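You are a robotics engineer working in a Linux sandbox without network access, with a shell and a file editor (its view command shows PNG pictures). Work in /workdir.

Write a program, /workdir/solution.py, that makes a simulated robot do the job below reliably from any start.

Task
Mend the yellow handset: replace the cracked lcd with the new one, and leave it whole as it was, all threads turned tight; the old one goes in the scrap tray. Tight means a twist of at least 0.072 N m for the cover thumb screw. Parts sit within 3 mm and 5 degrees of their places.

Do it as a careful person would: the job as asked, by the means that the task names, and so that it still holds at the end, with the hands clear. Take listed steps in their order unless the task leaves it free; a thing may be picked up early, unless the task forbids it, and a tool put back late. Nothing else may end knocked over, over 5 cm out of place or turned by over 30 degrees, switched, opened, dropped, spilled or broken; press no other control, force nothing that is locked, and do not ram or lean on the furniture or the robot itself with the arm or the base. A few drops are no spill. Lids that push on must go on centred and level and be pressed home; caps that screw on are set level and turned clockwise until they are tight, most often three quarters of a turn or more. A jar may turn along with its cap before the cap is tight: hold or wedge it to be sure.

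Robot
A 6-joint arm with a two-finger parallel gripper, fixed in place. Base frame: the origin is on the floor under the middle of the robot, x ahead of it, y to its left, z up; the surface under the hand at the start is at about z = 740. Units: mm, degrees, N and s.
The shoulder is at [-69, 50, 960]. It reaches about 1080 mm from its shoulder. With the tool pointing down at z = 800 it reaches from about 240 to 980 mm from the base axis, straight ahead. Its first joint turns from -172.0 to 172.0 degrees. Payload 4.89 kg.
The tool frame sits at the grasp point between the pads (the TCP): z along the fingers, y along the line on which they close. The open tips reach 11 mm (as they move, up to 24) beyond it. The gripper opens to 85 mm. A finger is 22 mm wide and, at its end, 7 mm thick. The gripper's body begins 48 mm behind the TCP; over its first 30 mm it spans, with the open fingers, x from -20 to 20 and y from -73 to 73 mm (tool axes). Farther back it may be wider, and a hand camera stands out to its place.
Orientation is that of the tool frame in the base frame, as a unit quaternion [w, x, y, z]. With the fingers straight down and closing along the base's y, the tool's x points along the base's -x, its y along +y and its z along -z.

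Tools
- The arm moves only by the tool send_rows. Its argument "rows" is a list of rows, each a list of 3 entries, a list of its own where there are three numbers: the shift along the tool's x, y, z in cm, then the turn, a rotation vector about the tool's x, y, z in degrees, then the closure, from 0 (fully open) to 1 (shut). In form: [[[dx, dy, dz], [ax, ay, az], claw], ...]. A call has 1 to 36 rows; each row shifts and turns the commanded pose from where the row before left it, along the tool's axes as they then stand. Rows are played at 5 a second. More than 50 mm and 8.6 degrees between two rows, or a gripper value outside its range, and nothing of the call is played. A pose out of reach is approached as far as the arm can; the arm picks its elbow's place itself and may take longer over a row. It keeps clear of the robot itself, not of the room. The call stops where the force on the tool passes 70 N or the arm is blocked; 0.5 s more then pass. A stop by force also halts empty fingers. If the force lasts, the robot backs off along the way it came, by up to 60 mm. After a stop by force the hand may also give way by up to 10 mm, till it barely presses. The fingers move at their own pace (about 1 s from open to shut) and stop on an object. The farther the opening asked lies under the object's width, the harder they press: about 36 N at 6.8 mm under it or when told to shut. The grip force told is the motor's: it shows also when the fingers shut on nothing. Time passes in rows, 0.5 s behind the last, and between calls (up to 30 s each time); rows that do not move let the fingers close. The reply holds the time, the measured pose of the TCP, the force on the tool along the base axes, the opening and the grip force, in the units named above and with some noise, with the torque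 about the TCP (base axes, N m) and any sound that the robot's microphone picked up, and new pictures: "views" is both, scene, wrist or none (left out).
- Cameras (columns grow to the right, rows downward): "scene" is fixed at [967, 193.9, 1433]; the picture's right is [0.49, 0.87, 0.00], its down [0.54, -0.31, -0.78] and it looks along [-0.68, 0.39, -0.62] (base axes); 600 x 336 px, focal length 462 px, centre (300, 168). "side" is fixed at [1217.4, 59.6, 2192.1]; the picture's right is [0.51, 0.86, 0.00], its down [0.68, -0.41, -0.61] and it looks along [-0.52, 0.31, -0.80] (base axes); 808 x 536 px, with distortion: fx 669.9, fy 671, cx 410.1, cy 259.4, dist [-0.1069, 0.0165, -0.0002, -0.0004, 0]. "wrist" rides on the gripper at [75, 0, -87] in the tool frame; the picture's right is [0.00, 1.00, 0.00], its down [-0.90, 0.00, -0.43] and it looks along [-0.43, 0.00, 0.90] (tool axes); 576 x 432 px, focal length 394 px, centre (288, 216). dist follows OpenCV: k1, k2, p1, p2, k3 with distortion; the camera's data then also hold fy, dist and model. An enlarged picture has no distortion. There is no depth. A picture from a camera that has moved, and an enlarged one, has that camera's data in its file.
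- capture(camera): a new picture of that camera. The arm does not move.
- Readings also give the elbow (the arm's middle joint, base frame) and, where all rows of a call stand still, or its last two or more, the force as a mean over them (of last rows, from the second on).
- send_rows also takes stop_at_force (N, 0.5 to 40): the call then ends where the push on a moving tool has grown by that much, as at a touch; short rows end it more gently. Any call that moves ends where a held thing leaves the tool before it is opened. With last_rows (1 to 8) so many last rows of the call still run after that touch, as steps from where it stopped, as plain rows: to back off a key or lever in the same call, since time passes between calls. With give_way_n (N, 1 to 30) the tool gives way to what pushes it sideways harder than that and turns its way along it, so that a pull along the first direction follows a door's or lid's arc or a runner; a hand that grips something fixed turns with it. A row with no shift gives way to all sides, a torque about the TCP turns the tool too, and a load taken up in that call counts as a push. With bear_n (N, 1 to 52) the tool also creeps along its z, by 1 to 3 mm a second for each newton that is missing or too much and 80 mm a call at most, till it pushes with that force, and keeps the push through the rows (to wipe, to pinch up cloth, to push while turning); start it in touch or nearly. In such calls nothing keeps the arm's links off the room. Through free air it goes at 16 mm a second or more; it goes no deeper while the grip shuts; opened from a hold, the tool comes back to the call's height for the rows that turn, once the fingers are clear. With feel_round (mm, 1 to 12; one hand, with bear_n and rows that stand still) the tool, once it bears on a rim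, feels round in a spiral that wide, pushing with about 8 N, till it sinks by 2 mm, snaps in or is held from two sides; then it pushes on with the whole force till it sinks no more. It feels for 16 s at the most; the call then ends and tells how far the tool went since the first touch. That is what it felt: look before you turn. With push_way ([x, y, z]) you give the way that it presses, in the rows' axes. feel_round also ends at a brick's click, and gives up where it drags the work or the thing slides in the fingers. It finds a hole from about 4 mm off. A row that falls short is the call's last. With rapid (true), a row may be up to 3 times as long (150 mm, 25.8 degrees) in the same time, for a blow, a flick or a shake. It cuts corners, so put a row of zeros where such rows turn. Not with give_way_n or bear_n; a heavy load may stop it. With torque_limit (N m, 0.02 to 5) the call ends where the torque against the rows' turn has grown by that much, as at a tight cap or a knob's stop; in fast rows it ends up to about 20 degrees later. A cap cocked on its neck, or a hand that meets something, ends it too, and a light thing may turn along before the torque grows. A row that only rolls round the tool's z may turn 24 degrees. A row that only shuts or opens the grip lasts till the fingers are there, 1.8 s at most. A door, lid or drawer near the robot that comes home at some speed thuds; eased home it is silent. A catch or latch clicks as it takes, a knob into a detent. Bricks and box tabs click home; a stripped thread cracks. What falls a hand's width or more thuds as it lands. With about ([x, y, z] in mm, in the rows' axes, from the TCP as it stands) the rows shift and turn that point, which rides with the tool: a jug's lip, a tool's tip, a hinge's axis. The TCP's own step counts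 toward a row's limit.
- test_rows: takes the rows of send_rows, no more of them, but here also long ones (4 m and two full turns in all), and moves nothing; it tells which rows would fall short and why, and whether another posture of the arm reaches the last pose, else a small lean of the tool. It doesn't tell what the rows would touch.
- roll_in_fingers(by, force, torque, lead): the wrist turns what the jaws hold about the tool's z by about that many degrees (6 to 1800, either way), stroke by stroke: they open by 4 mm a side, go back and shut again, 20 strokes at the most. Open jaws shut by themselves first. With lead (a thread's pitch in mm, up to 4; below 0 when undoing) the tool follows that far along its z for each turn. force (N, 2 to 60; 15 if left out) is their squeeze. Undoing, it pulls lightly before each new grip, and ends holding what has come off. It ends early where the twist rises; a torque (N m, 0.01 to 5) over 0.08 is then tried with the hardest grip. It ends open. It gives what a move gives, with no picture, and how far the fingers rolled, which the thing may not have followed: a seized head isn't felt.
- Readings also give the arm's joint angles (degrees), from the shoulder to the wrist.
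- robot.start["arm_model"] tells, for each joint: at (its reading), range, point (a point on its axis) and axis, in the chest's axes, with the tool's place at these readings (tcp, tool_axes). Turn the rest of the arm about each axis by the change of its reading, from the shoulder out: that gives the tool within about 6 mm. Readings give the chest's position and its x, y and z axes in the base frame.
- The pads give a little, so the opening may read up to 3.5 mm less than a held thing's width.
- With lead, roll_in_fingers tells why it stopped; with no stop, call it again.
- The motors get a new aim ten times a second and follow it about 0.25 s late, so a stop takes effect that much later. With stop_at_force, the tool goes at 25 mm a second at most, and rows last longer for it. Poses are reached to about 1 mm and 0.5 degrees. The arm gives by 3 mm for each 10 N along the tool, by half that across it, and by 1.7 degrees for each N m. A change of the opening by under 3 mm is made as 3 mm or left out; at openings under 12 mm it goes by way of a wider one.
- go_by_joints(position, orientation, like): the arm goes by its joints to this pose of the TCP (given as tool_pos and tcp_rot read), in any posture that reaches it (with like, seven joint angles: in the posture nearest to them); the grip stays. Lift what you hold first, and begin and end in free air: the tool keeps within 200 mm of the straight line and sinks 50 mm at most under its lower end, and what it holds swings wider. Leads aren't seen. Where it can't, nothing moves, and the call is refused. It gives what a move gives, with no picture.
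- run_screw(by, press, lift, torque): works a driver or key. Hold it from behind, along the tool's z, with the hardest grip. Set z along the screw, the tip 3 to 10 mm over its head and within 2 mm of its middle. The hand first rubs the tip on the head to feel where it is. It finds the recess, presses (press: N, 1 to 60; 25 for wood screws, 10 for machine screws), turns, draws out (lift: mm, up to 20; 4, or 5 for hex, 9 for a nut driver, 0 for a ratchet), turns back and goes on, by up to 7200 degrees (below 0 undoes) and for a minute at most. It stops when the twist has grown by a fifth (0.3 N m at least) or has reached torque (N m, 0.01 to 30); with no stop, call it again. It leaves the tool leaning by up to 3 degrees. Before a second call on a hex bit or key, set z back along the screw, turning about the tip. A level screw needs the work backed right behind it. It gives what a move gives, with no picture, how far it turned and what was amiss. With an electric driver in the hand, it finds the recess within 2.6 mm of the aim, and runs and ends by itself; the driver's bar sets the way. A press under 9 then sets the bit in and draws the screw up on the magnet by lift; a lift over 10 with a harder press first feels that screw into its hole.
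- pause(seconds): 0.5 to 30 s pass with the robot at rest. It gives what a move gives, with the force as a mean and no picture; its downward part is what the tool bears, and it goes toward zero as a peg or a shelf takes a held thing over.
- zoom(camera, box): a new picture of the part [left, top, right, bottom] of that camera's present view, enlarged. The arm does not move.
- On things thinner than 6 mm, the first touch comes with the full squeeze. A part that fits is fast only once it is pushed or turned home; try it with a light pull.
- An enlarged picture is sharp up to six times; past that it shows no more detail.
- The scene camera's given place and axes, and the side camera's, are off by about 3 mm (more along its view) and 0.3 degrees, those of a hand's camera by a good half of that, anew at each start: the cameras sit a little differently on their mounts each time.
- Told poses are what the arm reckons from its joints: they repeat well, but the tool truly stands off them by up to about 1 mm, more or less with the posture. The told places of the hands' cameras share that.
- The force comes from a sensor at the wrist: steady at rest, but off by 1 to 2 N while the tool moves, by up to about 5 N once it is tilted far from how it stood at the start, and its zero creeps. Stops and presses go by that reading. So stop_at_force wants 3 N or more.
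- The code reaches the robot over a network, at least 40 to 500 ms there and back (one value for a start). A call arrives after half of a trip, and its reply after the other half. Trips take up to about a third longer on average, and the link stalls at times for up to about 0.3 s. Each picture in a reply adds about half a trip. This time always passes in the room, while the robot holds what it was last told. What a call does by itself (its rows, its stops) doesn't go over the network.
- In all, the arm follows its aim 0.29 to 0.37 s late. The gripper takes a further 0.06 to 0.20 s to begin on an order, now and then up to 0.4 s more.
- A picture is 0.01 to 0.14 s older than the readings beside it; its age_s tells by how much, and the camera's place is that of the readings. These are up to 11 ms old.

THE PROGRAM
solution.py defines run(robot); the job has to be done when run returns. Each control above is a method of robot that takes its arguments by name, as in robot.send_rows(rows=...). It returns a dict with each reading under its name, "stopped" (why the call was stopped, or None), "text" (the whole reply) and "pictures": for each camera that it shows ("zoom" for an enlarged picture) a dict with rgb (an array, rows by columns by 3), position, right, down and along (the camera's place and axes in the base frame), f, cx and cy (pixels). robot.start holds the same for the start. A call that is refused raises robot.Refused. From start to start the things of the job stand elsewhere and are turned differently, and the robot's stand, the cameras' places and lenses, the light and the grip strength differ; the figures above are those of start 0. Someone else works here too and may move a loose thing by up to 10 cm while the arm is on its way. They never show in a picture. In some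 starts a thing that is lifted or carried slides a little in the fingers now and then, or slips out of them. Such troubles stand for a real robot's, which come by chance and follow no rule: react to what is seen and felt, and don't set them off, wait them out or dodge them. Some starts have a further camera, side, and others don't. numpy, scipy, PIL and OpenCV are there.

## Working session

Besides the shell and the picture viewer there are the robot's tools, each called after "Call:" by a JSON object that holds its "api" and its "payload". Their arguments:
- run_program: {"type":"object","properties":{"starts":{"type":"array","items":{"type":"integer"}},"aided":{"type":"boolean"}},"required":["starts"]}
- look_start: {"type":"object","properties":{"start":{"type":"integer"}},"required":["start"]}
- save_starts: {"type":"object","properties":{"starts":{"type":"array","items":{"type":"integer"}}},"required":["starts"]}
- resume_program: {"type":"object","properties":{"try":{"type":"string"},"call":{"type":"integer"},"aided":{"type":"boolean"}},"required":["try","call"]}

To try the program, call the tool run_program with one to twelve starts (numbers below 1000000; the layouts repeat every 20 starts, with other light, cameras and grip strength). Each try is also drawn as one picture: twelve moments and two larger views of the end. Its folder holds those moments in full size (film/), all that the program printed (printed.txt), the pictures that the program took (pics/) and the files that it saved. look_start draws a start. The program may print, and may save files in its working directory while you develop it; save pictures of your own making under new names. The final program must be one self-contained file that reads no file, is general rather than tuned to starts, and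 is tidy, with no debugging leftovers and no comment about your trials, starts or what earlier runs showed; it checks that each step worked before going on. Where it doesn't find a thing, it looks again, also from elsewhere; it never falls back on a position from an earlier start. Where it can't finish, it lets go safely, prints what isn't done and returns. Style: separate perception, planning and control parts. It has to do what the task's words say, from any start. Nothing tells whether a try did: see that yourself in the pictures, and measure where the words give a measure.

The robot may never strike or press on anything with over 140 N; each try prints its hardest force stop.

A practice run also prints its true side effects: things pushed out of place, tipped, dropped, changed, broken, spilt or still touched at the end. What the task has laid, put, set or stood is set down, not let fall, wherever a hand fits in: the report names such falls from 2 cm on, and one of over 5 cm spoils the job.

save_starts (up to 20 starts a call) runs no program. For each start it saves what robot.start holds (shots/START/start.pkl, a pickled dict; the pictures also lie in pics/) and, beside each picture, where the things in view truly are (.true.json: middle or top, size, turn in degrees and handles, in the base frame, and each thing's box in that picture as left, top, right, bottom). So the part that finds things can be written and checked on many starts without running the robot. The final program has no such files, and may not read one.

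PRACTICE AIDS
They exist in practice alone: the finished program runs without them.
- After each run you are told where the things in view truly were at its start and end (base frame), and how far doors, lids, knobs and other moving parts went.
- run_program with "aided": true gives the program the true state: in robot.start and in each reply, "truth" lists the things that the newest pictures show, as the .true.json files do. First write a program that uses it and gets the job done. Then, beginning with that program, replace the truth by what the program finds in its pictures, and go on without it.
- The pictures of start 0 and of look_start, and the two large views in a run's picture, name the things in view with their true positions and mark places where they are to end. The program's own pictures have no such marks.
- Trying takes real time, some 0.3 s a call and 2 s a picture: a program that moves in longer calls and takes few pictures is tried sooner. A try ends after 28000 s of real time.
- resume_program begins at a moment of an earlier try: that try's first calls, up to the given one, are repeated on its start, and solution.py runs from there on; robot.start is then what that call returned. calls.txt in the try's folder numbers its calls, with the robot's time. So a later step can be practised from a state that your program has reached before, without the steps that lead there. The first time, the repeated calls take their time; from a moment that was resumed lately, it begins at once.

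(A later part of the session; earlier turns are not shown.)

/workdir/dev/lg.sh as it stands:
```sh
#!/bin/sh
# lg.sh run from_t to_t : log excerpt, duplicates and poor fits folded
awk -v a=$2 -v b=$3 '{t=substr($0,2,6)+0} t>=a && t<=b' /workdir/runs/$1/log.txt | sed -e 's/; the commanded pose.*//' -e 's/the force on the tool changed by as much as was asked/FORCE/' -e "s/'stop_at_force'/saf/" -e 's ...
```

Call:
{"api": "run_program", "payload": {"starts": [100,101,102,103,104,105,106,107,108,109,110,111], "aided": true}}

```text
start 100: the program ran to its end; ended at 1514 s after 618 calls; force stops 0; side effects: none; picture: runs/040_start100/film.png
truly, at the start (base frame, mm): new lcd middle [498.0, 438.0, 754.0], turned 159.0 degrees; handset chassis middle [390.0, 555.0, 768.0], turned 0.0 degrees; handset back cover middle [390.0, 555.0, 778.0], turned 0.0 degrees; handset front cover middle [390.0, 555.0, 770.0], turned 0.0 degrees; cover thumb screw middle [334.0, 555.0, 784.0], turned 0.0 degrees; cover thumb screw middle [443.0, 555.0, 784.0], turned 0.0 degrees; scrap top [590.0, 670.0, 744.0], turned 0.0 degrees; parts rest middle [508.0, 469.0, 746.0], turned 11.0 degrees
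truly, at the end (base frame, mm): new lcd middle [412.0, 555.0, 764.0], turned 0.0 degrees; handset chassis middle [390.0, 555.0, 768.0], turned 0.0 degrees; handset back cover middle [390.0, 556.0, 778.0], turned 0.0 degrees; handset front cover middle [390.0, 555.0, 770.0], turned 0.0 degrees; cover thumb screw middle [373.0, 670.0, 753.0], turned 127.0 degrees; cover thumb screw middle [406.0, 670.0, 753.0], turned 132.0 degrees; cracked lcd middle [563.0, 654.0, 746.0], turned 3.0 degrees; scrap top [590.0, 670.0, 744.0], turned 0.0 degrees; screw stand middle [390.0, 670.0, 746.0], turned 0.0 degrees; parts rest middle [508.0, 469.0, 746.0], turned 11.0 degrees; parts rest middle [190.0, 645.0, 746.0], turned 0.0 degrees; scrap tray middle [590.0, 670.0, 752.0], turned 0.0 degrees; leaflet middle [390.0, 914.0, 873.0], turned 0.0 degrees
[1508] The handset is mended.

start 101: the program ran to its end; ended at 1398 s after 580 calls; force stops 0; side effects: none; picture: runs/040_start101/film.png
truly, at the start (base frame, mm): new lcd middle [761.0, 580.0, 742.0], turned 8.0 degrees; handset chassis middle [440.0, 555.0, 768.0], turned 0.0 degrees; handset back cover middle [440.0, 555.0, 778.0], turned 0.0 degrees; handset front cover middle [440.0, 555.0, 770.0], turned 0.0 degrees; cover thumb screw middle [384.0, 555.0, 784.0], turned 0.0 degrees; cover thumb screw middle [493.0, 555.0, 784.0], turned 0.0 degrees; scrap top [640.0, 670.0, 744.0], turned 0.0 degrees; parts rest middle [630.0, 540.0, 746.0], turned 0.0 degrees
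truly, at the end (base frame, mm): new lcd middle [462.0, 555.0, 764.0], turned 0.0 degrees; handset chassis middle [440.0, 555.0, 768.0], turned 0.0 degrees; handset back cover middle [440.0, 555.0, 778.0], turned 0.0 degrees; handset front cover middle [440.0, 555.0, 770.0], turned 0.0 degrees; cover thumb screw middle [424.0, 670.0, 753.0], turned 129.0 degrees; cover thumb screw middle [456.0, 670.0, 753.0], turned 104.0 degrees; cracked lcd middle [630.0, 666.0, 746.0], turned 0.0 degrees; scrap top [640.0, 670.0, 744.0], turned 0.0 degrees; screw stand middle [440.0, 670.0, 746.0], turned 0.0 degrees; parts rest middle [240.0, 646.0, 746.0], turned 0.0 degrees; parts rest middle [630.0, 540.0, 746.0], turned 0.0 degrees; scrap tray middle [640.0, 670.0, 752.0], turned 0.0 degrees; leaflet middle [440.0, 914.0, 873.0], turned 0.0 degrees
[1392] The handset is mended.

start 102: the program ran to its end; ended at 882 s after 329 calls; force stops 0; side effects: none; picture: runs/040_start102/film.png
truly, at the start (base frame, mm): new lcd middle [582.0, 467.0, 754.0], turned 37.0 degrees; handset chassis middle [440.0, 555.0, 768.0], turned 0.0 degrees; handset back cover middle [440.0, 555.0, 778.0], turned 0.0 degrees; handset front cover middle [440.0, 555.0, 770.0], turned 0.0 degrees; cover thumb screw middle [384.0, 555.0, 784.0], turned 0.0 degrees; cover thumb screw middle [493.0, 555.0, 784.0], turned 0.0 degrees; scrap top [640.0, 670.0, 744.0], turned 0.0 degrees; parts rest middle [561.0, 439.0, 746.0], turned 0.0 degrees
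truly, at the end (base frame, mm): new lcd middle [582.0, 467.0, 754.0], turned 37.0 degrees; handset main board middle [343.0, 510.0, 752.0], turned -16.0 degrees; handset chassis middle [277.0, 331.0, 747.0], turned 0.0 degrees; handset battery middle [276.0, 331.0, 755.0], turned 0.0 degrees; handset back cover middle [440.0, 447.0, 745.0], turned 1.0 degrees; handset front cover middle [440.0, 555.0, 770.0], turned 0.0 degrees; handset camera middle [316.0, 331.0, 756.0], turned 0.0 degrees; cover thumb screw middle [423.0, 670.0, 753.0], turned 128.0 degrees; cover thumb screw middle [457.0, 670.0, 753.0], turned 135.0 degrees; cracked lcd middle [462.0, 555.0, 764.0], turned 0.0 degrees; scrap top [640.0, 670.0, 744.0], turned 0.0 degrees; parts rest middle [240.0, 645.0, 746.0], turned 0.0 degrees; screw stand middle [440.0, 670.0, 746.0], turned 0.0 degrees; parts rest middle [561.0, 439.0, 746.0], turned 0.0 degrees; scrap tray middle [640.0, 670.0, 752.0], turned 0.0 degrees; leaflet middle [568.0, 877.0, 873.0], turned -5.0 degrees
[867] Not done, from taking off the main board on: it went wrong again and again.

start 103: the program ran to its end; ended at 1554 s after 624 calls; force stops 0; side effects: none; picture: runs/040_start103/film.png
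truly, at the start (base frame, mm): new lcd middle [23.0, 630.0, 742.0], turned -123.0 degrees; handset chassis middle [103.0, 753.0, 768.0], turned -45.0 degrees; handset back cover middle [103.0, 753.0, 778.0], turned -45.0 degrees; handset front cover middle [103.0, 753.0, 770.0], turned -45.0 degrees; cover thumb screw middle [63.0, 793.0, 784.0], turned -45.0 degrees; cover thumb screw middle [140.0, 716.0, 784.0], turned -45.0 degrees; scrap top [325.0, 693.0, 744.0], turned -45.0 degrees
truly, at the end (base frame, mm): new lcd middle [118.0, 737.0, 764.0], turned -45.0 degrees; handset chassis middle [102.0, 753.0, 768.0], turned -45.0 degrees; handset back cover middle [102.0, 753.0, 778.0], turned -45.0 degrees; handset front cover middle [103.0, 753.0, 770.0], turned -45.0 degrees; cover thumb screw middle [172.0, 846.0, 753.0], turned 44.0 degrees; cover thumb screw middle [196.0, 823.0, 753.0], turned 77.0 degrees; cracked lcd middle [326.0, 693.0, 746.0], turned -45.0 degrees; scrap top [325.0, 693.0, 744.0], turned -45.0 degrees; screw stand middle [184.0, 834.0, 746.0], turned -45.0 degrees; parts rest middle [24.0, 958.0, 746.0], turned -45.0 degrees; parts rest middle [226.0, 608.0, 746.0], turned -45.0 degrees; scrap tray middle [325.0, 693.0, 752.0], turned -45.0 degrees; leaflet middle [417.0, 876.0, 873.0], turned -37.0 degrees
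[1548] The handset is mended.

start 104: the program crashed; ended at 878 s after 334 calls; force stops 0; side effects: none; picture: runs/040_start104/film.png
truly, at the start (base frame, mm): new lcd middle [419.0, 397.0, 742.0], turned -50.0 degrees; handset chassis middle [340.0, 505.0, 768.0], turned 0.0 degrees; handset back cover middle [340.0, 505.0, 778.0], turned 0.0 degrees; handset front cover middle [340.0, 505.0, 770.0], turned 0.0 degrees; cover thumb screw middle [284.0, 505.0, 784.0], turned 0.0 degrees; cover thumb screw middle [393.0, 505.0, 784.0], turned 0.0 degrees; scrap top [540.0, 620.0, 744.0], turned 0.0 degrees; screw stand middle [340.0, 620.0, 746.0], turned 0.0 degrees; parts rest middle [140.0, 595.0, 746.0], turned 0.0 degrees; parts rest middle [530.0, 490.0, 746.0], turned 0.0 degrees; scrap tray middle [540.0, 620.0, 752.0], turned 0.0 degrees; leaflet middle [356.0, 862.0, 873.0], turned -1.0 degrees
truly, at the end (base frame, mm): new lcd middle [419.0, 397.0, 742.0], turned -50.0 degrees; handset main board middle [176.0, 378.0, 742.0], turned 0.0 degrees; handset chassis middle [21.0, 477.0, 747.0], turned 0.0 degrees; handset back cover middle [344.0, 301.0, 745.0], turned 0.0 degrees; handset front cover middle [340.0, 505.0, 770.0], turned 0.0 degrees; cover thumb screw middle [323.0, 620.0, 753.0], turned 127.0 degrees; cover thumb screw middle [357.0, 620.0, 753.0], turned 133.0 degrees; cracked lcd middle [425.0, 554.0, 748.0], turned -8.0 degrees; scrap top [540.0, 620.0, 744.0], turned 0.0 degrees; parts rest middle [530.0, 490.0, 746.0], turned 0.0 degrees; screw stand middle [340.0, 620.0, 746.0], turned 0.0 degrees; scrap tray middle [540.0, 620.0, 752.0], turned 0.0 degrees; parts rest middle [140.0, 595.0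, 746.0], turned 0.0 degrees; leaflet middle [356.0, 862.0, 873.0], turned -1.0 degrees; open phone body middle [825.0, 482.0, 755.0], turned 0.0 degrees; replacement screen middle [825.0, 578.0, 753.0], turned 0.0 degrees
Traceback (most recent call last):
  File "solution.py", line 2160, in run
    try: _run(_Robot(robot))
         ~~~~^^^^^^^^^^^^^^^
  File "solution.py", line 2030, in run
    repair.persist(name, step)
    ~~~~~~~~~~~~~~^^^^^^^^^^^^
  File "solution.py", line 2009, in persist
    return step()
  File "solution.py", line 2108, in g
    log('>', name, *map(d, a)); r = f(self, *a, **k)
                                    ~^^^^^^^^^^^^^^^
  File "solution.py", line 1736, in scrap_old_lcd
    lcd = self.locate(OLD_LCD)
  File "solution.py", line 2108, in g
    log('>', name, *map(d, a)); r = f(self, *a, **k)
                                    ~^^^^^^^^^^^^^^^
  File "solution.py", line 1502, in locate
    pose = self.measure(side, last)
  File "solution.py", line 1473, in measure
    return self.come_to_rest(thing, found.pose, views)
           ~~~~~~~~~~~~~~~~~^^^^^^^^^^^^^^^^^^^^^^^^^^
  File "solution.py", line 1490, in come_to_rest
    for height, within in ((self.bench.seat(thing)[2, 3], FLUSH), (self.bench.table, 2 * FLUSH)):
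                            ~~~~~~~~~~~~~~~^^^^^^^
  File "solution.py", line 904, in seat
    return self.handset @ shift(*thing.seat)
                          ~~~~~^^^^^^^^^^^^^
TypeError: <run_path>.shift() argument after * must be an iterable, not NoneType

start 105: the program crashed; ended at 974 s after 350 calls; force stops 0; side effects: none; picture: runs/040_start105/film.png
truly, at the start (base frame, mm): new lcd middle [592.0, 512.0, 744.0], turned -97.0 degrees; handset chassis middle [440.0, 505.0, 768.0], turned 0.0 degrees; handset back cover middle [440.0, 505.0, 778.0], turned 0.0 degrees; handset front cover middle [440.0, 505.0, 770.0], turned 0.0 degrees; cover thumb screw middle [384.0, 505.0, 784.0], turned 0.0 degrees; cover thumb screw middle [493.0, 505.0, 784.0], turned 0.0 degrees; scrap top [640.0, 620.0, 744.0], turned 0.0 degrees
truly, at the end (base frame, mm): new lcd middle [592.0, 512.0, 744.0], turned -97.0 degrees; handset chassis middle [319.0, 274.0, 747.0], turned 0.0 degrees; handset back cover middle [440.0, 397.0, 745.0], turned 0.0 degrees; handset front cover middle [440.0, 505.0, 770.0], turned 0.0 degrees; cover thumb screw middle [423.0, 621.0, 753.0], turned 99.0 degrees; cover thumb screw middle [457.0, 621.0, 753.0], turned 134.0 degrees; cracked lcd middle [528.0, 553.0, 749.0], turned -16.0 degrees; scrap top [640.0, 620.0, 744.0], turned 0.0 degrees; parts rest middle [636.0, 495.0, 746.0], turned -8.0 degrees; screw stand middle [440.0, 620.0, 746.0], turned 0.0 degrees; scrap tray middle [640.0, 620.0, 752.0], turned 0.0 degrees; leaflet middle [554.0, 820.0, 873.0], turned -4.0 degrees; parts rest middle [240.0, 595.0, 746.0], turned 0.0 degrees; replacement screen middle [925.0, 578.0, 753.0], turned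 0.0 degrees; open phone body middle [925.0, 482.0, 755.0], turned 0.0 degrees; parts rest middle [925.0, 575.0, 746.0], turned 0.0 degrees
Traceback (most recent call last):
  File "solution.py", line 2160, in run
    try: _run(_Robot(robot))
         ~~~~^^^^^^^^^^^^^^^
  File "solution.py", line 2030, in run
    repair.persist(name, step)
    ~~~~~~~~~~~~~~^^^^^^^^^^^^
  File "solution.py", line 2009, in persist
    return step()
  File "solution.py", line 2108, in g
    log('>', name, *map(d, a)); r = f(self, *a, **k)
                                    ~^^^^^^^^^^^^^^^
  File "solution.py", line 1736, in scrap_old_lcd
    lcd = self.locate(OLD_LCD)
  File "solution.py", line 2108, in g
    log('>', name, *map(d, a)); r = f(self, *a, **k)
                                    ~^^^^^^^^^^^^^^^
  File "solution.py", line 1502, in locate
    pose = self.measure(side, last)
  File "solution.py", line 1473, in measure
    return self.come_to_rest(thing, found.pose, views)
           ~~~~~~~~~~~~~~~~~^^^^^^^^^^^^^^^^^^^^^^^^^^
  File "solution.py", line 1490, in come_to_rest
    for height, within in ((self.bench.seat(thing)[2, 3], FLUSH), (self.bench.table, 2 * FLUSH)):
                            ~~~~~~~~~~~~~~~^^^^^^^
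  File "solution.py", line 904, in seat
    return self.handset @ shift(*thing.seat)
                          ~~~~~^^^^^^^^^^^^^
TypeError: <run_path>.shift() argument after * must be an iterable, not NoneType

start 106: the program crashed; ended at 3082 s after 1626 calls; force stops 0; side effects: none; picture: runs/040_start106/film.png
truly, at the start (base frame, mm): new lcd middle [690.0, 469.0, 752.0], turned 7.0 degrees; handset chassis middle [490.0, 555.0, 768.0], turned 0.0 degrees; handset back cover middle [490.0, 555.0, 778.0], turned 0.0 degrees; handset front cover middle [490.0, 555.0, 770.0], turned 0.0 degrees; cover thumb screw middle [434.0, 555.0, 784.0], turned 0.0 degrees; cover thumb screw middle [543.0, 555.0, 784.0], turned 0.0 degrees; scrap top [690.0, 670.0, 744.0], turned 0.0 degrees; parts rest middle [290.0, 645.0, 746.0], turned 0.0 degrees; screw stand middle [490.0, 670.0, 746.0], turned 0.0 degrees; parts rest middle [714.0, 510.0, 746.0], turned -5.0 degrees
truly, at the end (base frame, mm): new lcd middle [690.0, 469.0, 752.0], turned 7.0 degrees; handset main board middle [326.0, 431.0, 742.0], turned 0.0 degrees; handset chassis middle [343.0, 322.0, 747.0], turned 0.0 degrees; handset battery middle [341.0, 322.0, 755.0], turned 0.0 degrees; handset back cover middle [490.0, 446.0, 745.0], turned 0.0 degrees; handset front cover middle [490.0, 555.0, 770.0], turned 0.0 degrees; loudspeaker middle [301.0, 322.0, 756.0], turned 0.0 degrees; handset camera middle [381.0, 323.0, 756.0], turned 0.0 degrees; cover thumb screw middle [491.0, 671.0, 753.0], turned 86.0 degrees; cover thumb screw middle [526.0, 675.0, 753.0], turned 73.0 degrees; cracked lcd middle [678.0, 661.0, 746.0], turned -81.0 degrees; scrap top [690.0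, 670.0, 744.0], turned 0.0 degrees; scrap tray middle [690.0, 670.0, 752.0], turned 0.0 degrees; parts rest middle [714.0, 510.0, 746.0], turned -5.0 degrees; screw stand middle [508.0, 673.0, 746.0], turned 6.0 degrees; leaflet middle [577.0, 887.0, 873.0], turned 3.0 degrees
Traceback (most recent call last):
  File "solution.py", line 2160, in run
    try: _run(_Robot(robot))
         ~~~~^^^^^^^^^^^^^^^
  File "solution.py", line 2030, in run
    repair.persist(name, step)
    ~~~~~~~~~~~~~~^^^^^^^^^^^^
  File "solution.py", line 2009, in persist
    return step()
  File "solution.py", line 2108, in g
    log('>', name, *map(d, a)); r = f(self, *a, **k)
                                    ~^^^^^^^^^^^^^^^
  File "solution.py", line 1736, in scrap_old_lcd
    lcd = self.locate(OLD_LCD)
  File "solution.py", line 2108, in g
    log('>', name, *map(d, a)); r = f(self, *a, **k)
                                    ~^^^^^^^^^^^^^^^
  File "solution.py", line 1502, in locate
    pose = self.measure(side, last)
  File "solution.py", line 1473, in measure
    return self.come_to_rest(thing, found.pose, views)
           ~~~~~~~~~~~~~~~~~^^^^^^^^^^^^^^^^^^^^^^^^^^
  File "solution.py", line 1490, in come_to_rest
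    for height, within in ((self.bench.seat(thing)[2, 3], FLUSH), (self.bench.table, 2 * FLUSH)):
                            ~~~~~~~~~~~~~~~^^^^^^^
  File "solution.py", line 904, in seat
    return self.handset @ shift(*thing.seat)
                          ~~~~~^^^^^^^^^^^^^
TypeError: <run_path>.shift() argument after * must be an iterable, not NoneType

start 107: the program crashed; ended at 892 s after 373 calls; force stops 0; side effects: none; picture: runs/040_start107/film.png
truly, at the start (base frame, mm): new lcd middle [403.0, 494.0, 742.0], turned 77.0 degrees; handset chassis middle [240.0, 605.0, 768.0], turned 0.0 degrees; handset back cover middle [240.0, 605.0, 778.0], turned 0.0 degrees; handset front cover middle [240.0, 605.0, 770.0], turned 0.0 degrees; cover thumb screw middle [184.0, 605.0, 784.0], turned 0.0 degrees; cover thumb screw middle [293.0, 605.0, 784.0], turned 0.0 degrees; scrap top [440.0, 720.0, 744.0], turned 0.0 degrees; screw stand middle [240.0, 720.0, 746.0], turned 0.0 degrees; parts rest middle [430.0, 590.0, 746.0], turned 0.0 degrees; parts rest middle [40.0, 695.0, 746.0], turned 0.0 degrees; scrap tray middle [440.0, 720.0, 752.0], turned 0.0 degrees
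truly, at the end (base frame, mm): new lcd middle [305.0, 538.0, 748.0], turned -2.0 degrees; handset main board middle [76.0, 480.0, 742.0], turned 0.0 degrees; handset chassis middle [120.0, 373.0, 747.0], turned 0.0 degrees; handset battery middle [118.0, 373.0, 755.0], turned 0.0 degrees; handset back cover middle [239.0, 496.0, 745.0], turned -1.0 degrees; handset front cover middle [240.0, 605.0, 770.0], turned 0.0 degrees; handset camera middle [158.0, 373.0, 756.0], turned 0.0 degrees; cover thumb screw middle [223.0, 720.0, 753.0], turned 125.0 degrees; cover thumb screw middle [257.0, 720.0, 753.0], turned 102.0 degrees; cracked lcd middle [416.0, 701.0, 746.0], turned -2.0 degrees; scrap top [440.0, 720.0, 744.0], turned 0.0 degrees; parts rest middle [430.0, 590.0, 746.0], turned 0.0 degrees; screw stand middle [240.0, 720.0, 746.0], turned 0.0 degrees; scrap tray middle [440.0, 720.0, 752.0], turned 0.0 degrees; parts rest middle [40.0, 695.0, 746.0], turned 0.0 degrees; leaflet middle [240.0, 964.0, 873.0], turned 0.0 degrees
Traceback (most recent call last):
  File "solution.py", line 2160, in run
    try: _run(_Robot(robot))
         ~~~~^^^^^^^^^^^^^^^
  File "solution.py", line 2030, in run
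    repair.persist(name, step)
    ~~~~~~~~~~~~~~^^^^^^^^^^^^
  File "solution.py", line 2009, in persist
    return step()
  File "solution.py", line 1659, in <lambda>
    yield f"fitting the {thing.name}", lambda: self.put_in(thing)
                                               ~~~~~~~~~~~^^^^^^^
  File "solution.py", line 2108, in g
    log('>', name, *map(d, a)); r = f(self, *a, **k)
                                    ~^^^^^^^^^^^^^^^
  File "solution.py", line 1746, in put_in
    if self.locate(thing) is not thing:
       ~~~~~~~~~~~^^^^^^^
  File "solution.py", line 2108, in g
    log('>', name, *map(d, a)); r = f(self, *a, **k)
                                    ~^^^^^^^^^^^^^^^
  File "solution.py", line 1502, in locate
    pose = self.measure(side, last)
  File "solution.py", line 1473, in measure
    return self.come_to_rest(thing, found.pose, views)
           ~~~~~~~~~~~~~~~~~^^^^^^^^^^^^^^^^^^^^^^^^^^
  File "solution.py", line 1490, in come_to_rest
    for height, within in ((self.bench.seat(thing)[2, 3], FLUSH), (self.bench.table, 2 * FLUSH)):
                            ~~~~~~~~~~~~~~~^^^^^^^
  File "solution.py", line 904, in seat
    return self.handset @ shift(*thing.seat)
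                          ~~~~~^^^^^^^^^^^^^
TypeError: <run_path>.shift() argument after * must be an iterable, not NoneType

start 108: the program ran to its end; ended at 1693 s after 792 calls; force stops 0; side effects: none; picture: runs/040_start108/film.png
truly, at the start (base frame, mm): new lcd middle [217.0, 520.0, 742.0], turned 20.0 degrees; handset chassis middle [340.0, 505.0, 768.0], turned 0.0 degrees; handset back cover middle [340.0, 505.0, 778.0], turned 0.0 degrees; handset front cover middle [340.0, 505.0, 770.0], turned 0.0 degrees; cover thumb screw middle [284.0, 505.0, 784.0], turned 0.0 degrees; cover thumb screw middle [393.0, 505.0, 784.0], turned 0.0 degrees; scrap top [540.0, 620.0, 744.0], turned 0.0 degrees; parts rest middle [530.0, 490.0, 746.0], turned 0.0 degrees
truly, at the end (base frame, mm): new lcd middle [362.0, 505.0, 764.0], turned 0.0 degrees; handset chassis middle [340.0, 505.0, 768.0], turned 0.0 degrees; handset back cover middle [340.0, 505.0, 778.0], turned 0.0 degrees; handset front cover middle [340.0, 505.0, 770.0], turned 0.0 degrees; cover thumb screw middle [323.0, 620.0, 753.0], turned 128.0 degrees; cover thumb screw middle [357.0, 620.0, 753.0], turned 103.0 degrees; cracked lcd middle [541.0, 620.0, 746.0], turned 0.0 degrees; scrap top [540.0, 620.0, 744.0], turned 0.0 degrees; screw stand middle [340.0, 620.0, 746.0], turned 0.0 degrees; parts rest middle [140.0, 595.0, 746.0], turned 0.0 degrees; parts rest middle [530.0, 490.0, 746.0], turned 0.0 degrees; leaflet middle [414.0, 820.0, 873.0], turned -5.0 degrees; scrap tray middle [540.0, 620.0, 752.0], turned 0.0 degrees
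[1687] The handset is mended.

start 109: the program ran to its end; ended at 1424 s after 560 calls; force stops 0; side effects: none; picture: runs/040_start109/film.png
truly, at the start (base frame, mm): new lcd middle [605.0, 192.0, 742.0], turned -126.0 degrees; handset chassis middle [605.0, 460.0, 768.0], turned -90.0 degrees; handset back cover middle [605.0, 460.0, 778.0], turned -90.0 degrees; handset front cover middle [605.0, 460.0, 770.0], turned -90.0 degrees; cover thumb screw middle [605.0, 516.0, 784.0], turned -90.0 degrees; cover thumb screw middle [605.0, 407.0, 784.0], turned -90.0 degrees; scrap top [497.0, 454.0, 744.0], turned 79.0 degrees; open phone body middle [582.0, -25.0, 755.0], turned -90.0 degrees; replacement screen middle [678.0, -25.0, 753.0], turned -90.0 degrees; parts rest middle [675.0, -25.0, 746.0], turned -90.0 degrees; parts rest middle [590.0, 270.0, 746.0], turned -90.0 degrees; slim battery middle [765.0, -25.0, 754.0], turned -90.0 degrees; thumb nut middle [725.0, -150.0, 747.0], turned -90.0 degrees; end stop middle [789.0, -178.0, 753.0], turned 0.0 degrees
truly, at the end (base frame, mm): new lcd middle [605.0, 439.0, 764.0], turned -90.0 degrees; handset chassis middle [605.0, 461.0, 768.0], turned -90.0 degrees; handset back cover middle [605.0, 460.0, 778.0], turned -90.0 degrees; handset front cover middle [605.0, 460.0, 770.0], turned -90.0 degrees; cover thumb screw middle [720.0, 477.0, 753.0], turned -1.0 degrees; cover thumb screw middle [720.0, 443.0, 753.0], turned -27.0 degrees; cracked lcd middle [511.0, 453.0, 746.0], turned -96.0 degrees; scrap top [497.0, 454.0, 744.0], turned 79.0 degrees; screw stand middle [720.0, 460.0, 746.0], turned -90.0 degrees; scrap tray middle [497.0, 454.0, 752.0], turned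 79.0 degrees; parts rest middle [695.0, 660.0, 746.0], turned -90.0 degrees; parts rest middle [590.0, 270.0, 746.0], turned -90.0 degrees; leaflet middle [916.0, 372.0, 873.0], turned -102.0 degrees
[1417] The handset is mended.

start 110: the program ran to its end; ended at 1615 s after 594 calls; force stops 0; side effects: none; picture: runs/040_start110/film.png
truly, at the start (base frame, mm): new lcd middle [552.0, 556.0, 744.0], turned -152.0 degrees; handset chassis middle [390.0, 555.0, 768.0], turned 0.0 degrees; handset back cover middle [390.0, 555.0, 778.0], turned 0.0 degrees; handset front cover middle [390.0, 555.0, 770.0], turned 0.0 degrees; cover thumb screw middle [334.0, 555.0, 784.0], turned 0.0 degrees; cover thumb screw middle [443.0, 555.0, 784.0], turned 0.0 degrees; scrap top [590.0, 670.0, 744.0], turned 0.0 degrees; parts rest middle [190.0, 645.0, 746.0], turned 0.0 degrees; screw stand middle [390.0, 670.0, 746.0], turned 0.0 degrees; leaflet middle [489.0, 854.0, 873.0], turned -5.0 degrees
truly, at the end (base frame, mm): new lcd middle [412.0, 555.0, 764.0], turned 0.0 degrees; handset chassis middle [390.0, 555.0, 768.0], turned 0.0 degrees; handset back cover middle [390.0, 555.0, 778.0], turned 0.0 degrees; handset front cover middle [390.0, 555.0, 770.0], turned 0.0 degrees; cover thumb screw middle [373.0, 670.0, 753.0], turned 127.0 degrees; cover thumb screw middle [407.0, 670.0, 753.0], turned 101.0 degrees; cracked lcd middle [572.0, 660.0, 746.0], turned 1.0 degrees; scrap top [590.0, 670.0, 744.0], turned 0.0 degrees; screw stand middle [390.0, 670.0, 746.0], turned 0.0 degrees; parts rest middle [189.0, 645.0, 746.0], turned 0.0 degrees; leaflet middle [489.0, 854.0, 873.0], turned -5.0 degrees; scrap tray middle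 [590.0, 670.0, 752.0], turned 0.0 degrees; parts rest middle [601.0, 522.0, 746.0], turned -5.0 degrees
[1608] The handset is mended.

start 111: the program crashed; ended at 882 s after 353 calls; force stops 0; side effects: none; picture: runs/040_start111/film.png
truly, at the start (base frame, mm): new lcd middle [708.0, 477.0, 752.0], turned 166.0 degrees; handset chassis middle [490.0, 505.0, 768.0], turned 0.0 degrees; handset back cover middle [490.0, 505.0, 778.0], turned 0.0 degrees; handset front cover middle [490.0, 505.0, 770.0], turned 0.0 degrees; cover thumb screw middle [434.0, 505.0, 784.0], turned 0.0 degrees; cover thumb screw middle [543.0, 505.0, 784.0], turned 0.0 degrees; scrap top [690.0, 620.0, 744.0], turned 0.0 degrees; parts rest middle [290.0, 595.0, 746.0], turned 0.0 degrees
truly, at the end (base frame, mm): new lcd middle [708.0, 477.0, 752.0], turned 166.0 degrees; handset main board middle [326.0, 377.0, 742.0], turned 0.0 degrees; handset chassis middle [338.0, 269.0, 747.0], turned 0.0 degrees; handset battery middle [337.0, 269.0, 755.0], turned 0.0 degrees; handset back cover middle [490.0, 397.0, 745.0], turned 0.0 degrees; handset front cover middle [490.0, 505.0, 770.0], turned 0.0 degrees; loudspeaker middle [297.0, 269.0, 756.0], turned 0.0 degrees; handset camera middle [377.0, 269.0, 756.0], turned 0.0 degrees; cover thumb screw middle [473.0, 620.0, 753.0], turned 99.0 degrees; cover thumb screw middle [506.0, 621.0, 753.0], turned 104.0 degrees; cracked lcd middle [587.0, 586.0, 742.0], turned -159.0 degrees; scrap top [690.0, 620.0, 744.0], turned 0.0 degrees; scrap tray middle [690.0, 620.0, 752.0], turned 0.0 degrees; screw stand middle [490.0, 620.0, 746.0], turned 0.0 degrees; parts rest middle [690.0, 437.0, 746.0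], turned -21.0 degrees; leaflet middle [510.0, 851.0, 873.0], turned 0.0 degrees
Traceback (most recent call last):
  File "solution.py", line 2160, in run
    try: _run(_Robot(robot))
         ~~~~^^^^^^^^^^^^^^^
  File "solution.py", line 2030, in run
    repair.persist(name, step)
    ~~~~~~~~~~~~~~^^^^^^^^^^^^
  File "solution.py", line 2009, in persist
    return step()
  File "solution.py", line 2108, in g
    log('>', name, *map(d, a)); r = f(self, *a, **k)
                                    ~^^^^^^^^^^^^^^^
  File "solution.py", line 1736, in scrap_old_lcd
    lcd = self.locate(OLD_LCD)
  File "solution.py", line 2108, in g
    log('>', name, *map(d, a)); r = f(self, *a, **k)
                                    ~^^^^^^^^^^^^^^^
  File "solution.py", line 1502, in locate
    pose = self.measure(side, last)
  File "solution.py", line 1473, in measure
    return self.come_to_rest(thing, found.pose, views)
           ~~~~~~~~~~~~~~~~~^^^^^^^^^^^^^^^^^^^^^^^^^^
  File "solution.py", line 1490, in come_to_rest
    for height, within in ((self.bench.seat(thing)[2, 3], FLUSH), (self.bench.table, 2 * FLUSH)):
                            ~~~~~~~~~~~~~~~^^^^^^^
  File "solution.py", line 904, in seat
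    return self.handset @ shift(*thing.seat)
                          ~~~~~^^^^^^^^^^^^^
TypeError: <run_path>.shift() argument after * must be an iterable, not NoneType
```

```bash
cd /workdir && python dev/il.py 040 | sed -e 's/TypeError.*/CRASH/'; grep -E "##" runs/040_start106/log.txt | cut -c1-130 | head -20
```

```text
100  | back(-85,-150,0 t-0,-0) | back(-72,-157,0 t-0,-0) | chas(137,-175,0 t0,0) | chas(198,-191,0 t0,-0) | main(-106,-51,4 t11,0)S | main(-112,-64,0 t0,0) | old(174,99,4 t0,-0) | new(80,-80,8 t8,13) | new(30,-13,24 t-0,-5)mmmS | main(-164,-0,10 t0,10) | main(-167,0,10 t0,10) | chas(-165,-27,8 t10,3) | chas(-110,-19,18 t4,-11) | back(-22,0,37 t-0,-4) | back(-23,1,37 t-0,-4) OK
101  | back(-165,-103,0 t0,0) | back(-152,-106,0 t-0,-0) | chas(-160,-20,9 t2,5) | chas(-164,-141,0 t-0,0) | main(-104,0,23 t1,-22) | main(-165,-52,10 t0,10) | old(190,110,4 t1,-0) | new(321,24,0 t-0,-0) | new(208,17,13 t-0,0) | main(-166,-1,11 t0,11)h | main(-92,-44,12 t16,-5) | chas(-165,-104,0 t0,0) | chas(-33,-0,31 t3,2) | back(-165,-75,7 t13,0) | back(-161,-77,7 t12,0) OK
102  | back(-42,-107,0 t0,-0) | back(-42,-106,0 t-0,-0) | chas(-155,-1,9 t1,8) | chas(-163,-194,-0 t0,-0) | main(-97,-44,10 t27,0)SSSSSSSSSSSSS [ 866.8 Not done, from taking off the main board on: it went wrong again and again.]
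103  | back(-0,-154,0 t0,-0) | back(40,-169,0 t0,-0) | chas(-171,-72,7 t15,0) | chas(-141,-148,0 t-0,-0) | main(-166,-15,10 t1,10) | main(-166,-55,10 t1,10) | old(25,1,24 t0,-0) | old(25,0,24 t0,-1) | new(22,-12,24 t-5,-0) | new(23,-9,23 t-2,-1) | main(-91,-50,6 t14,0)S | main(-53,-68,4 t12,-0)S | chas(-163,1,10 t1,9) | chas(-40,0,31 t1,2) | back(-93,-5,21 t6,-17) | back(-27,1,37 t0,-5) OK
104  | back(-26,-187,0 t0,-0) | back(-26,-183,0 t-0,-0) | chas(-162,-34,7 t13,1) | chas(-165,-106,0 t0,-0) | main(-107,0,13 t1,-14) | main(-164,1,11 t-0,11) | oldCRASH
105  | back(-165,-106,0 t-0,-0) | back(-158,-111,0 t-0,-0) | chas(-156,-21,9 t1,9) | chas(-166,-52,8 t15,0) | main(-138,-1,10 t0,2) | SLIP(-138,-1,10 t-0,3) | main(-166,0,11 t0,11) | oldCRASH
106 gggggggg | back(-96,-107,0 t0,-0) | back(-59,-107,0 t0,-0) | chas(-149,-227,0 t0,0) | chas(-148,-229,0 t0,0) | SLIP(-148,-229,0 t0,-0) | main(-168,-1,11 t0,10)h | main(-166,-54,10 t0,10) | oldCRASH
107  | back(-166,-94,0 t0,-0) | back(-66,-102,0 t0,-0) | chas(-52,0,32 t-1,0) | chas(-149,-149,-0 t0,0) | main(-0,5,39 t-37,0) | main(-165,-37,10 t1,10) | old(94,56,5 t-13,-1) | old(176,96,5 t0,-1) | new(163,-110,0 t-0,-0) | newCRASH
108  | back(-165,0,11 t0,9) | back(4,-253,0 t-0,-0) | chas(-143,-115,3 t6,0) | chas(-76,-138,2 t4,0) | main(-19,0,35 t0,10) | main(-165,-22,11 t-0,11) | old(11,-1,25 t1,6) | old(14,-0,25 t1,6) | new(-91,-91,0 t-0,-0) | new(-41,-47,13 t35,0)f | main(-210,-120,-0 t0,0) | main(-31,1,32 t-0,2)g | chas(-92,-132,0 t0,-0) | chas(-165,-34,7 t12,1)n | back(-166,-22,11 t0,9) | back(-163,-21,11 t-0,9) OK
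109  | back(-165,-8,11 t0,9) | back(-166,-17,11 t-0,9) | chas(-165,-99,0 t0,-0) | chas(-154,-218,0 t-0,-0) | main(-165,-107,-0 t0,0) | main(-164,-118,-0 t-0,0) | old(7,-93,5 t1,-0) | new(34,6,33 t0,-28) | new(22,-0,21 t-0,-0)n | main(-150,7,11 t1,3) | main(-108,5,24 t0,-20) | chas(-165,-6,14 t-1,4)n | chas(-102,-1,18 t-1,-16) | back(137,-225,0 t-0,-0) | back(-163,1,11 t-0,9) OK
110  | back(-70,-98,0 t-0,-0) | back(-48,-101,0 t0,-0) | chas(-166,-104,0 t0,-0) | chas(-142,-196,0 t0,-0) | main(-166,-71,6 t16,1)S | main(-200,-110,-0 t-0,0) | old(181,106,4 t2,-0) | new(139,-96,0 t0,-0) | new(69,-57,6 t6,8)f | main(-164,1,9 t0,10) | main(-125,-0,17 t1,-4) | chas(-132,-233,0 t0,0) | chas(-137,-216,0 t0,-0) | back(-55,-116,0 t0,-0) | back(-99,-3,22 t-1,-19) OK
111  | back(-91,-102,0 t0,-0) | back(-13,-107,0 t0,-0) | chas(-179,-86,7 t15,0) | chas(-166,-159,0 t-0,-0) | main(-165,-1,10 t0,10) | main(-164,-52,10 t1,10) | old(126,75,14 t-0,-33) | oldCRASH
[ 409.6 c210] ## While taking out a thumb screw: the thumb screw does not go into its place.
[ 657.9 c360] ## While taking out a thumb screw: the thumb screw does not go into its place.
[ 902.4 c507] ## While taking out a thumb screw: the thumb screw does not go into its place.
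[1147.7 c653] ## While taking out a thumb screw: the thumb screw does not go into its place.
[1392.1 c798] ## While taking out a thumb screw: the thumb screw does not go into its place.
[1641.1 c947] ## While taking out a thumb screw: the thumb screw does not go into its place.
[1883.8 c1092] ## While taking out a thumb screw: the thumb screw does not go into its place.
[2130.2 c1243] ## While taking out a thumb screw: the thumb screw does not go into its place.
[2488.5 c1414] ## While taking off the back cover: injected.
[2543.5 c1433] ## While taking off the back cover: injected.
[2637.6 c1469] ## While taking off the chassis: injected.
[2677.6 c1483] ## While taking off the chassis: injected.
[2711.9 c1495] ## While taking off the chassis: it slipped out of the fingers.
[2795.0 c1527] ## While taking off the main board: injected.
[2831.5 c1543] ## While taking off the main board: the fingers did not get hold of the main board.
[2880.0 c1557] ## While taking off the main board: injected.
[2973.5 c1596] ## While scrapping the old LCD: injected.
```

```bash
cd /workdir && sh dev/lg.sh 040_start106 140 215 0.3 | cut -c1-170 | head -70
```

```text
[ 140.5 c55] p=[433.6 553.3 810.5] e=[-0.5 -0.4 -0.2] 0.1 r1 j6=165.0 F=[1.7, -0.5, -0.3] Tz=0.0 gap=14.8 ff=35.0 
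[ 144.5 c56] p=[433.3 553.7 811.2] e=[-0.8 0. -0.1] 0.1 r15 {'rapid': True} j6=-165.0 F=[0.4, -0.4, -0.4] Tz=-0.01 gap=14.8 ff=34.5 
[ 146.1 c57] p=[433.3 553.7 811.2] e=[-0.8 0. -0.1] 0.1 r1 j6=-165.0 F=[0.4, 0.2, -0.3] Tz=0.01 gap=25.7 ff=0.1 
[ 150.0 c58] p=[433.5 553.8 811.1] e=[-0.6 0.1 -0.2] 0.0 r15 {'rapid': True} j6=165.0 F=[0.4, -0.1, -0.1] Tz=-0.01 gap=25.7 ff=0.1 
[ 151.8 c59] p=[433.7 553.5 811.2] e=[-0.4 -0.2 -0.1] 0.0 r1 j6=164.9 F=[1.9, -0.9, -0.2] Tz=-0.01 gap=14.8 ff=34.8 
[ 155.8 c60] p=[433.2 553.7 811.6] e=[-0.9 0. -0.3] 0.3 r15 {'rapid': True} j6=-165.0 F=[0.8, 0.1, 0.2] Tz=-0.02 gap=14.8 ff=34.7 
[ 157.3 c61] p=[433.2 553.7 811.6] e=[-0.9 0. -0.3] 0.2 r1 j6=-165.0 F=[0.1, 0.3, -0.2] Tz=-0.01 gap=25.7 ff=0.0 
[ 161.3 c62] p=[433.2 553.4 811.4] e=[-0.9 -0.3 -0.5] 0.1 r15 {'rapid': True} j6=165.0 F=[0.1, 0.5, 0.0] Tz=0.02 gap=25.7 ff=0.1 
[ 163.0 c63] p=[433.4 553.3 811.5] e=[-0.7 -0.4 -0.4] 0.1 r1 j6=165.0 F=[1.3, -0.1, -0.6] Tz=0.0 gap=14.8 ff=34.5 
[ 167.0 c64] p=[432.8 553.7 811.8] e=[-1.3 0. -0.7] -0.1 r15 {'rapid': True} j6=-164.7 F=[0.1, 0.6, 0.4] Tz=0.02 gap=14.8 ff=35.0 
[ 168.5 c65] p=[432.8 553.7 811.8] e=[-1.3 0. -0.7] 0.3 r1 j6=-165.1 F=[-0.1, 0.3, 0.3] Tz=0.01 gap=25.7 ff=0.1 
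[ 172.5 c66] p=[433. 553.8 812.6] e=[-1.1 0.1 0.1] -0.0 r15 {'rapid': True} j6=165.4 F=[0.3, 0.6, 0.1] Tz=0.01 gap=25.7 ff=0.0 
[ 174.1 c67] p=[433.2 553.7 812.7] e=[-0.9 0. 0.2] 0.2 r1 j6=165.2 F=[0.8, 0.0, 0.4] Tz=0.02 gap=14.8 ff=34.4 
[ 178.1 c68] p=[432.9 554. 812.7] e=[-1.2 0.3 0.2] 0.2 r15 {'rapid': True} j6=-165.1 F=[0.9, -0.1, -0.4] Tz=0.02 gap=14.8 ff=34.8 
[ 180.1 c69] p=[432.9 553.7 815.8] e=[-1.2 0. -0.2] 0.1 r5 {saf: 4.5} j6=-165.0 F=[0.4, 0.5, -0.9] Tz=0.01 gap=14.8 ff=34.7 
[ 180.1 c69] > lift_clear
[ 182.6 c70] p=[432.9 553.7 822. ] e=[-1.2 0. -0.6] 0.1 r8 {saf: 4.5} j6=-165.0 F=[-0.2, 0.2, -0.9] Tz=0.01 gap=14.8 ff=34.8 
[ 182.6 c70] > stow_screw thumb screw
[ 185.6 c71] p=[472.1 669. 794.4] e=[-1.4 0.1 -0.2] 0.0 r10 j6=-140.0 F=[-0.1, 0.5, -0.3] Tz=0.02 gap=14.8 ff=34.7 
[ 185.6 c71] > check_load
[ 185.6 c71] < held [ 0. 0. 33.28] y-0.00 t0.0,0.0
[ 185.6 c71] > confirm screw stand
[ 186.8 c72] view v015 wrist
[ 186.8 c72] fit screw stand ['v015'] [490.01 668.96 739.32] y0.06 t-0.0,0.0 sup 0.90 seen 0.74
[ 186.8 c72] < confirm [490.01 668.96 739.32] y0.06 t-0.0,0.0 truth [490.0, 670.0, 746.0] y0.0 t0
[ 186.8 c72] > insert [473.01 668.94 744.32] y-171.53 t0.0,0.0
[ 188.6 c73] p=[472.3 668.9 794.5] e=[-0.7 -0. -0.1] 0.0 r3 j6=-140.0 F=[0.3, 0.5, -0.4] Tz=0.02 gap=14.8 ff=34.3 
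[ 188.6 c73] > check_load
[ 188.6 c73] < held [ 0. 0. 33.28] y-0.00 t0.0,0.0
[ 188.6 c73] > feel_in [473.01 668.94 777.6 ] y-171.53 t0.0,-0.0
[ 189.7 c74] p=[472.4 668.9 794.5] e=[-0.6 -0. -0.1] 0.0 r1 j6=-140.0 F=[0.2, 0.5, -0.3] Tz=0.02 gap=14.8 ff=34.8 
[ 194.4 c75] p=[472.4 669. 781.3] e=[-0.6 0.1 9.7] -0.0 r25 {saf: 4} j6=-140.0 F=[0.3, 0.4, 0.2] Tz=0.0 gap=14.8 ff=34.9 stopped in row 19: FORCE
[ 195.5 c76] p=[472.2 669.2 783.4] e=[-0.8 0.3 -0.4] -0.0 r1 j6=-140.0 F=[0.5, 0.7, -0.5] Tz=0.01 gap=14.8 ff=35.3 
[ 196.7 c77] p=[472.1 669.2 783.3] e=[-0.9 0.3 -0.5] 0.0 r1 j6=-140.0 F=[0.3, 0.5, -0.3] Tz=0.01 gap=14.8 ff=34.8 
[ 197.9 c78] p=[473.1 668.7 784.1] e=[ 0.1 -0.2 0.3] 0.0 r1 j6=-140.1 F=[-0.2, 0.4, -0.4] Tz=0.02 gap=14.8 ff=34.4 
[ 200.1 c79] p=[473. 668.6 781.3] e=[-0. -0.3 9.7] 0.0 r14 {saf: 4} j6=-140.1 F=[0.1, 0.2, 0.5] Tz=0.02 gap=14.8 ff=34.5 stopped in row 7: FORCE
[ 201.2 c80] p=[473.2 668.4 783.5] e=[ 0.2 -0.5 -0.3] 0.0 r1 j6=-140.1 F=[0.4, 0.1, -0.7] Tz=0.01 gap=14.8 ff=34.7 
[ 202.4 c81] p=[473.5 669.5 784.2] e=[-0. 0.1 0.4] 0.0 r1 j6=-140.0 F=[0.4, 0.6, -0.6] Tz=0.01 gap=14.8 ff=34.8 
[ 204.7 c82] p=[473.3 669.4 781.2] e=[-0.3 -0. 9.6] 0.0 r14 {saf: 4} j6=-140.0 F=[0.2, 0.3, 0.1] Tz=0.0 gap=14.8 ff=34.3 stopped in row 7: FORCE
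[ 205.9 c83] p=[473.4 669.4 783.2] e=[-0.2 -0. -0.5] 0.0 r1 j6=-140.0 F=[0.1, 0.3, -0.6] Tz=0.0 gap=14.8 ff=34.2 
[ 207.0 c84] p=[473.4 669.4 783.1] e=[ 0.7 -0.2 -0.6] 0.0 r1 j6=-140.0 F=[0.1, 0.2, -0.6] Tz=0.01 gap=14.8 ff=34.2 
[ 209.0 c85] p=[473.4 669.5 781.2] e=[ 0.7 -0.1 9.6] 0.0 r14 {saf: 4} j6=-140.0 F=[0.2, 0.5, 0.4] Tz=0.0 gap=14.8 ff=35.4 stopped in row 6: FORCE
[ 210.2 c86] p=[473.4 669.3 783.3] e=[ 0.7 -0.3 -0.4] 0.0 r1 j6=-140.0 F=[-0.1, 0.3, -0.6] Tz=0.01 gap=14.8 ff=34.9 
[ 211.3 c87] p=[472.9 668.5 784.2] e=[ 0.6 -0.4 0.5] 0.0 r1 j6=-140.0 F=[-0.3, 0.2, -0.6] Tz=0.0 gap=14.8 ff=35.1 
[ 213.7 c88] p=[472.7 668.7 781.2] e=[ 0.4 -0.2 9.6] 0.0 r14 {saf: 4} j6=-140.0 F=[0.1, 0.5, 0.6] Tz=0.0 gap=14.8 ff=34.4 stopped in row 7: FORCE
[ 214.8 c89] p=[472.8 668.6 783.2] e=[ 0.5 -0.3 -0.5] 0.0 r1 j6=-140.0 F=[0.1, 0.2, -0.6] Tz=0.01 gap=14.8 ff=34.4 
```

```bash
cd /workdir && grep -E "plan_shove|INJECT main" runs/040_start102/log.txt | cut -c1-170 | head -8;  grep STATE runs/040_start102/log.txt | tail -14 | head -3; for s in 104 105 106 107 111; do echo $s $(grep STATE runs/040_start$s/log.txt | tail -1); done
```

```text
[ 614.1 c243] === INJECT main board 6 24 [-92.  -0.  48.]
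[ 632.4 c254] > plan_shove main board 0.0124835643499707
[ 632.4 c254] < plan_shove None
[ 655.7 c260] > plan_shove main board 0.0124835643499707
[ 655.7 c260] < plan_shove None
[ 674.8 c266] > plan_shove main board 0.0124835643499707
[ 674.8 c266] < plan_shove None
[ 694.9 c272] > plan_shove main board 0.0124835643499707
[ 617.9 c244] === STATE c244 step 6
[ 632.4 c254] === STATE c254 step 6
[ 655.7 c260] === STATE c260 step 6
104 [ 791.5 c300] === STATE c300 step 7
105 [ 898.5 c320] === STATE c320 step 7
106 [2973.5 c1596] === STATE c1596 step 7
107 [ 872.3 c359] === STATE c359 step 8
111 [ 799.8 c319] === STATE c319 step 7
```

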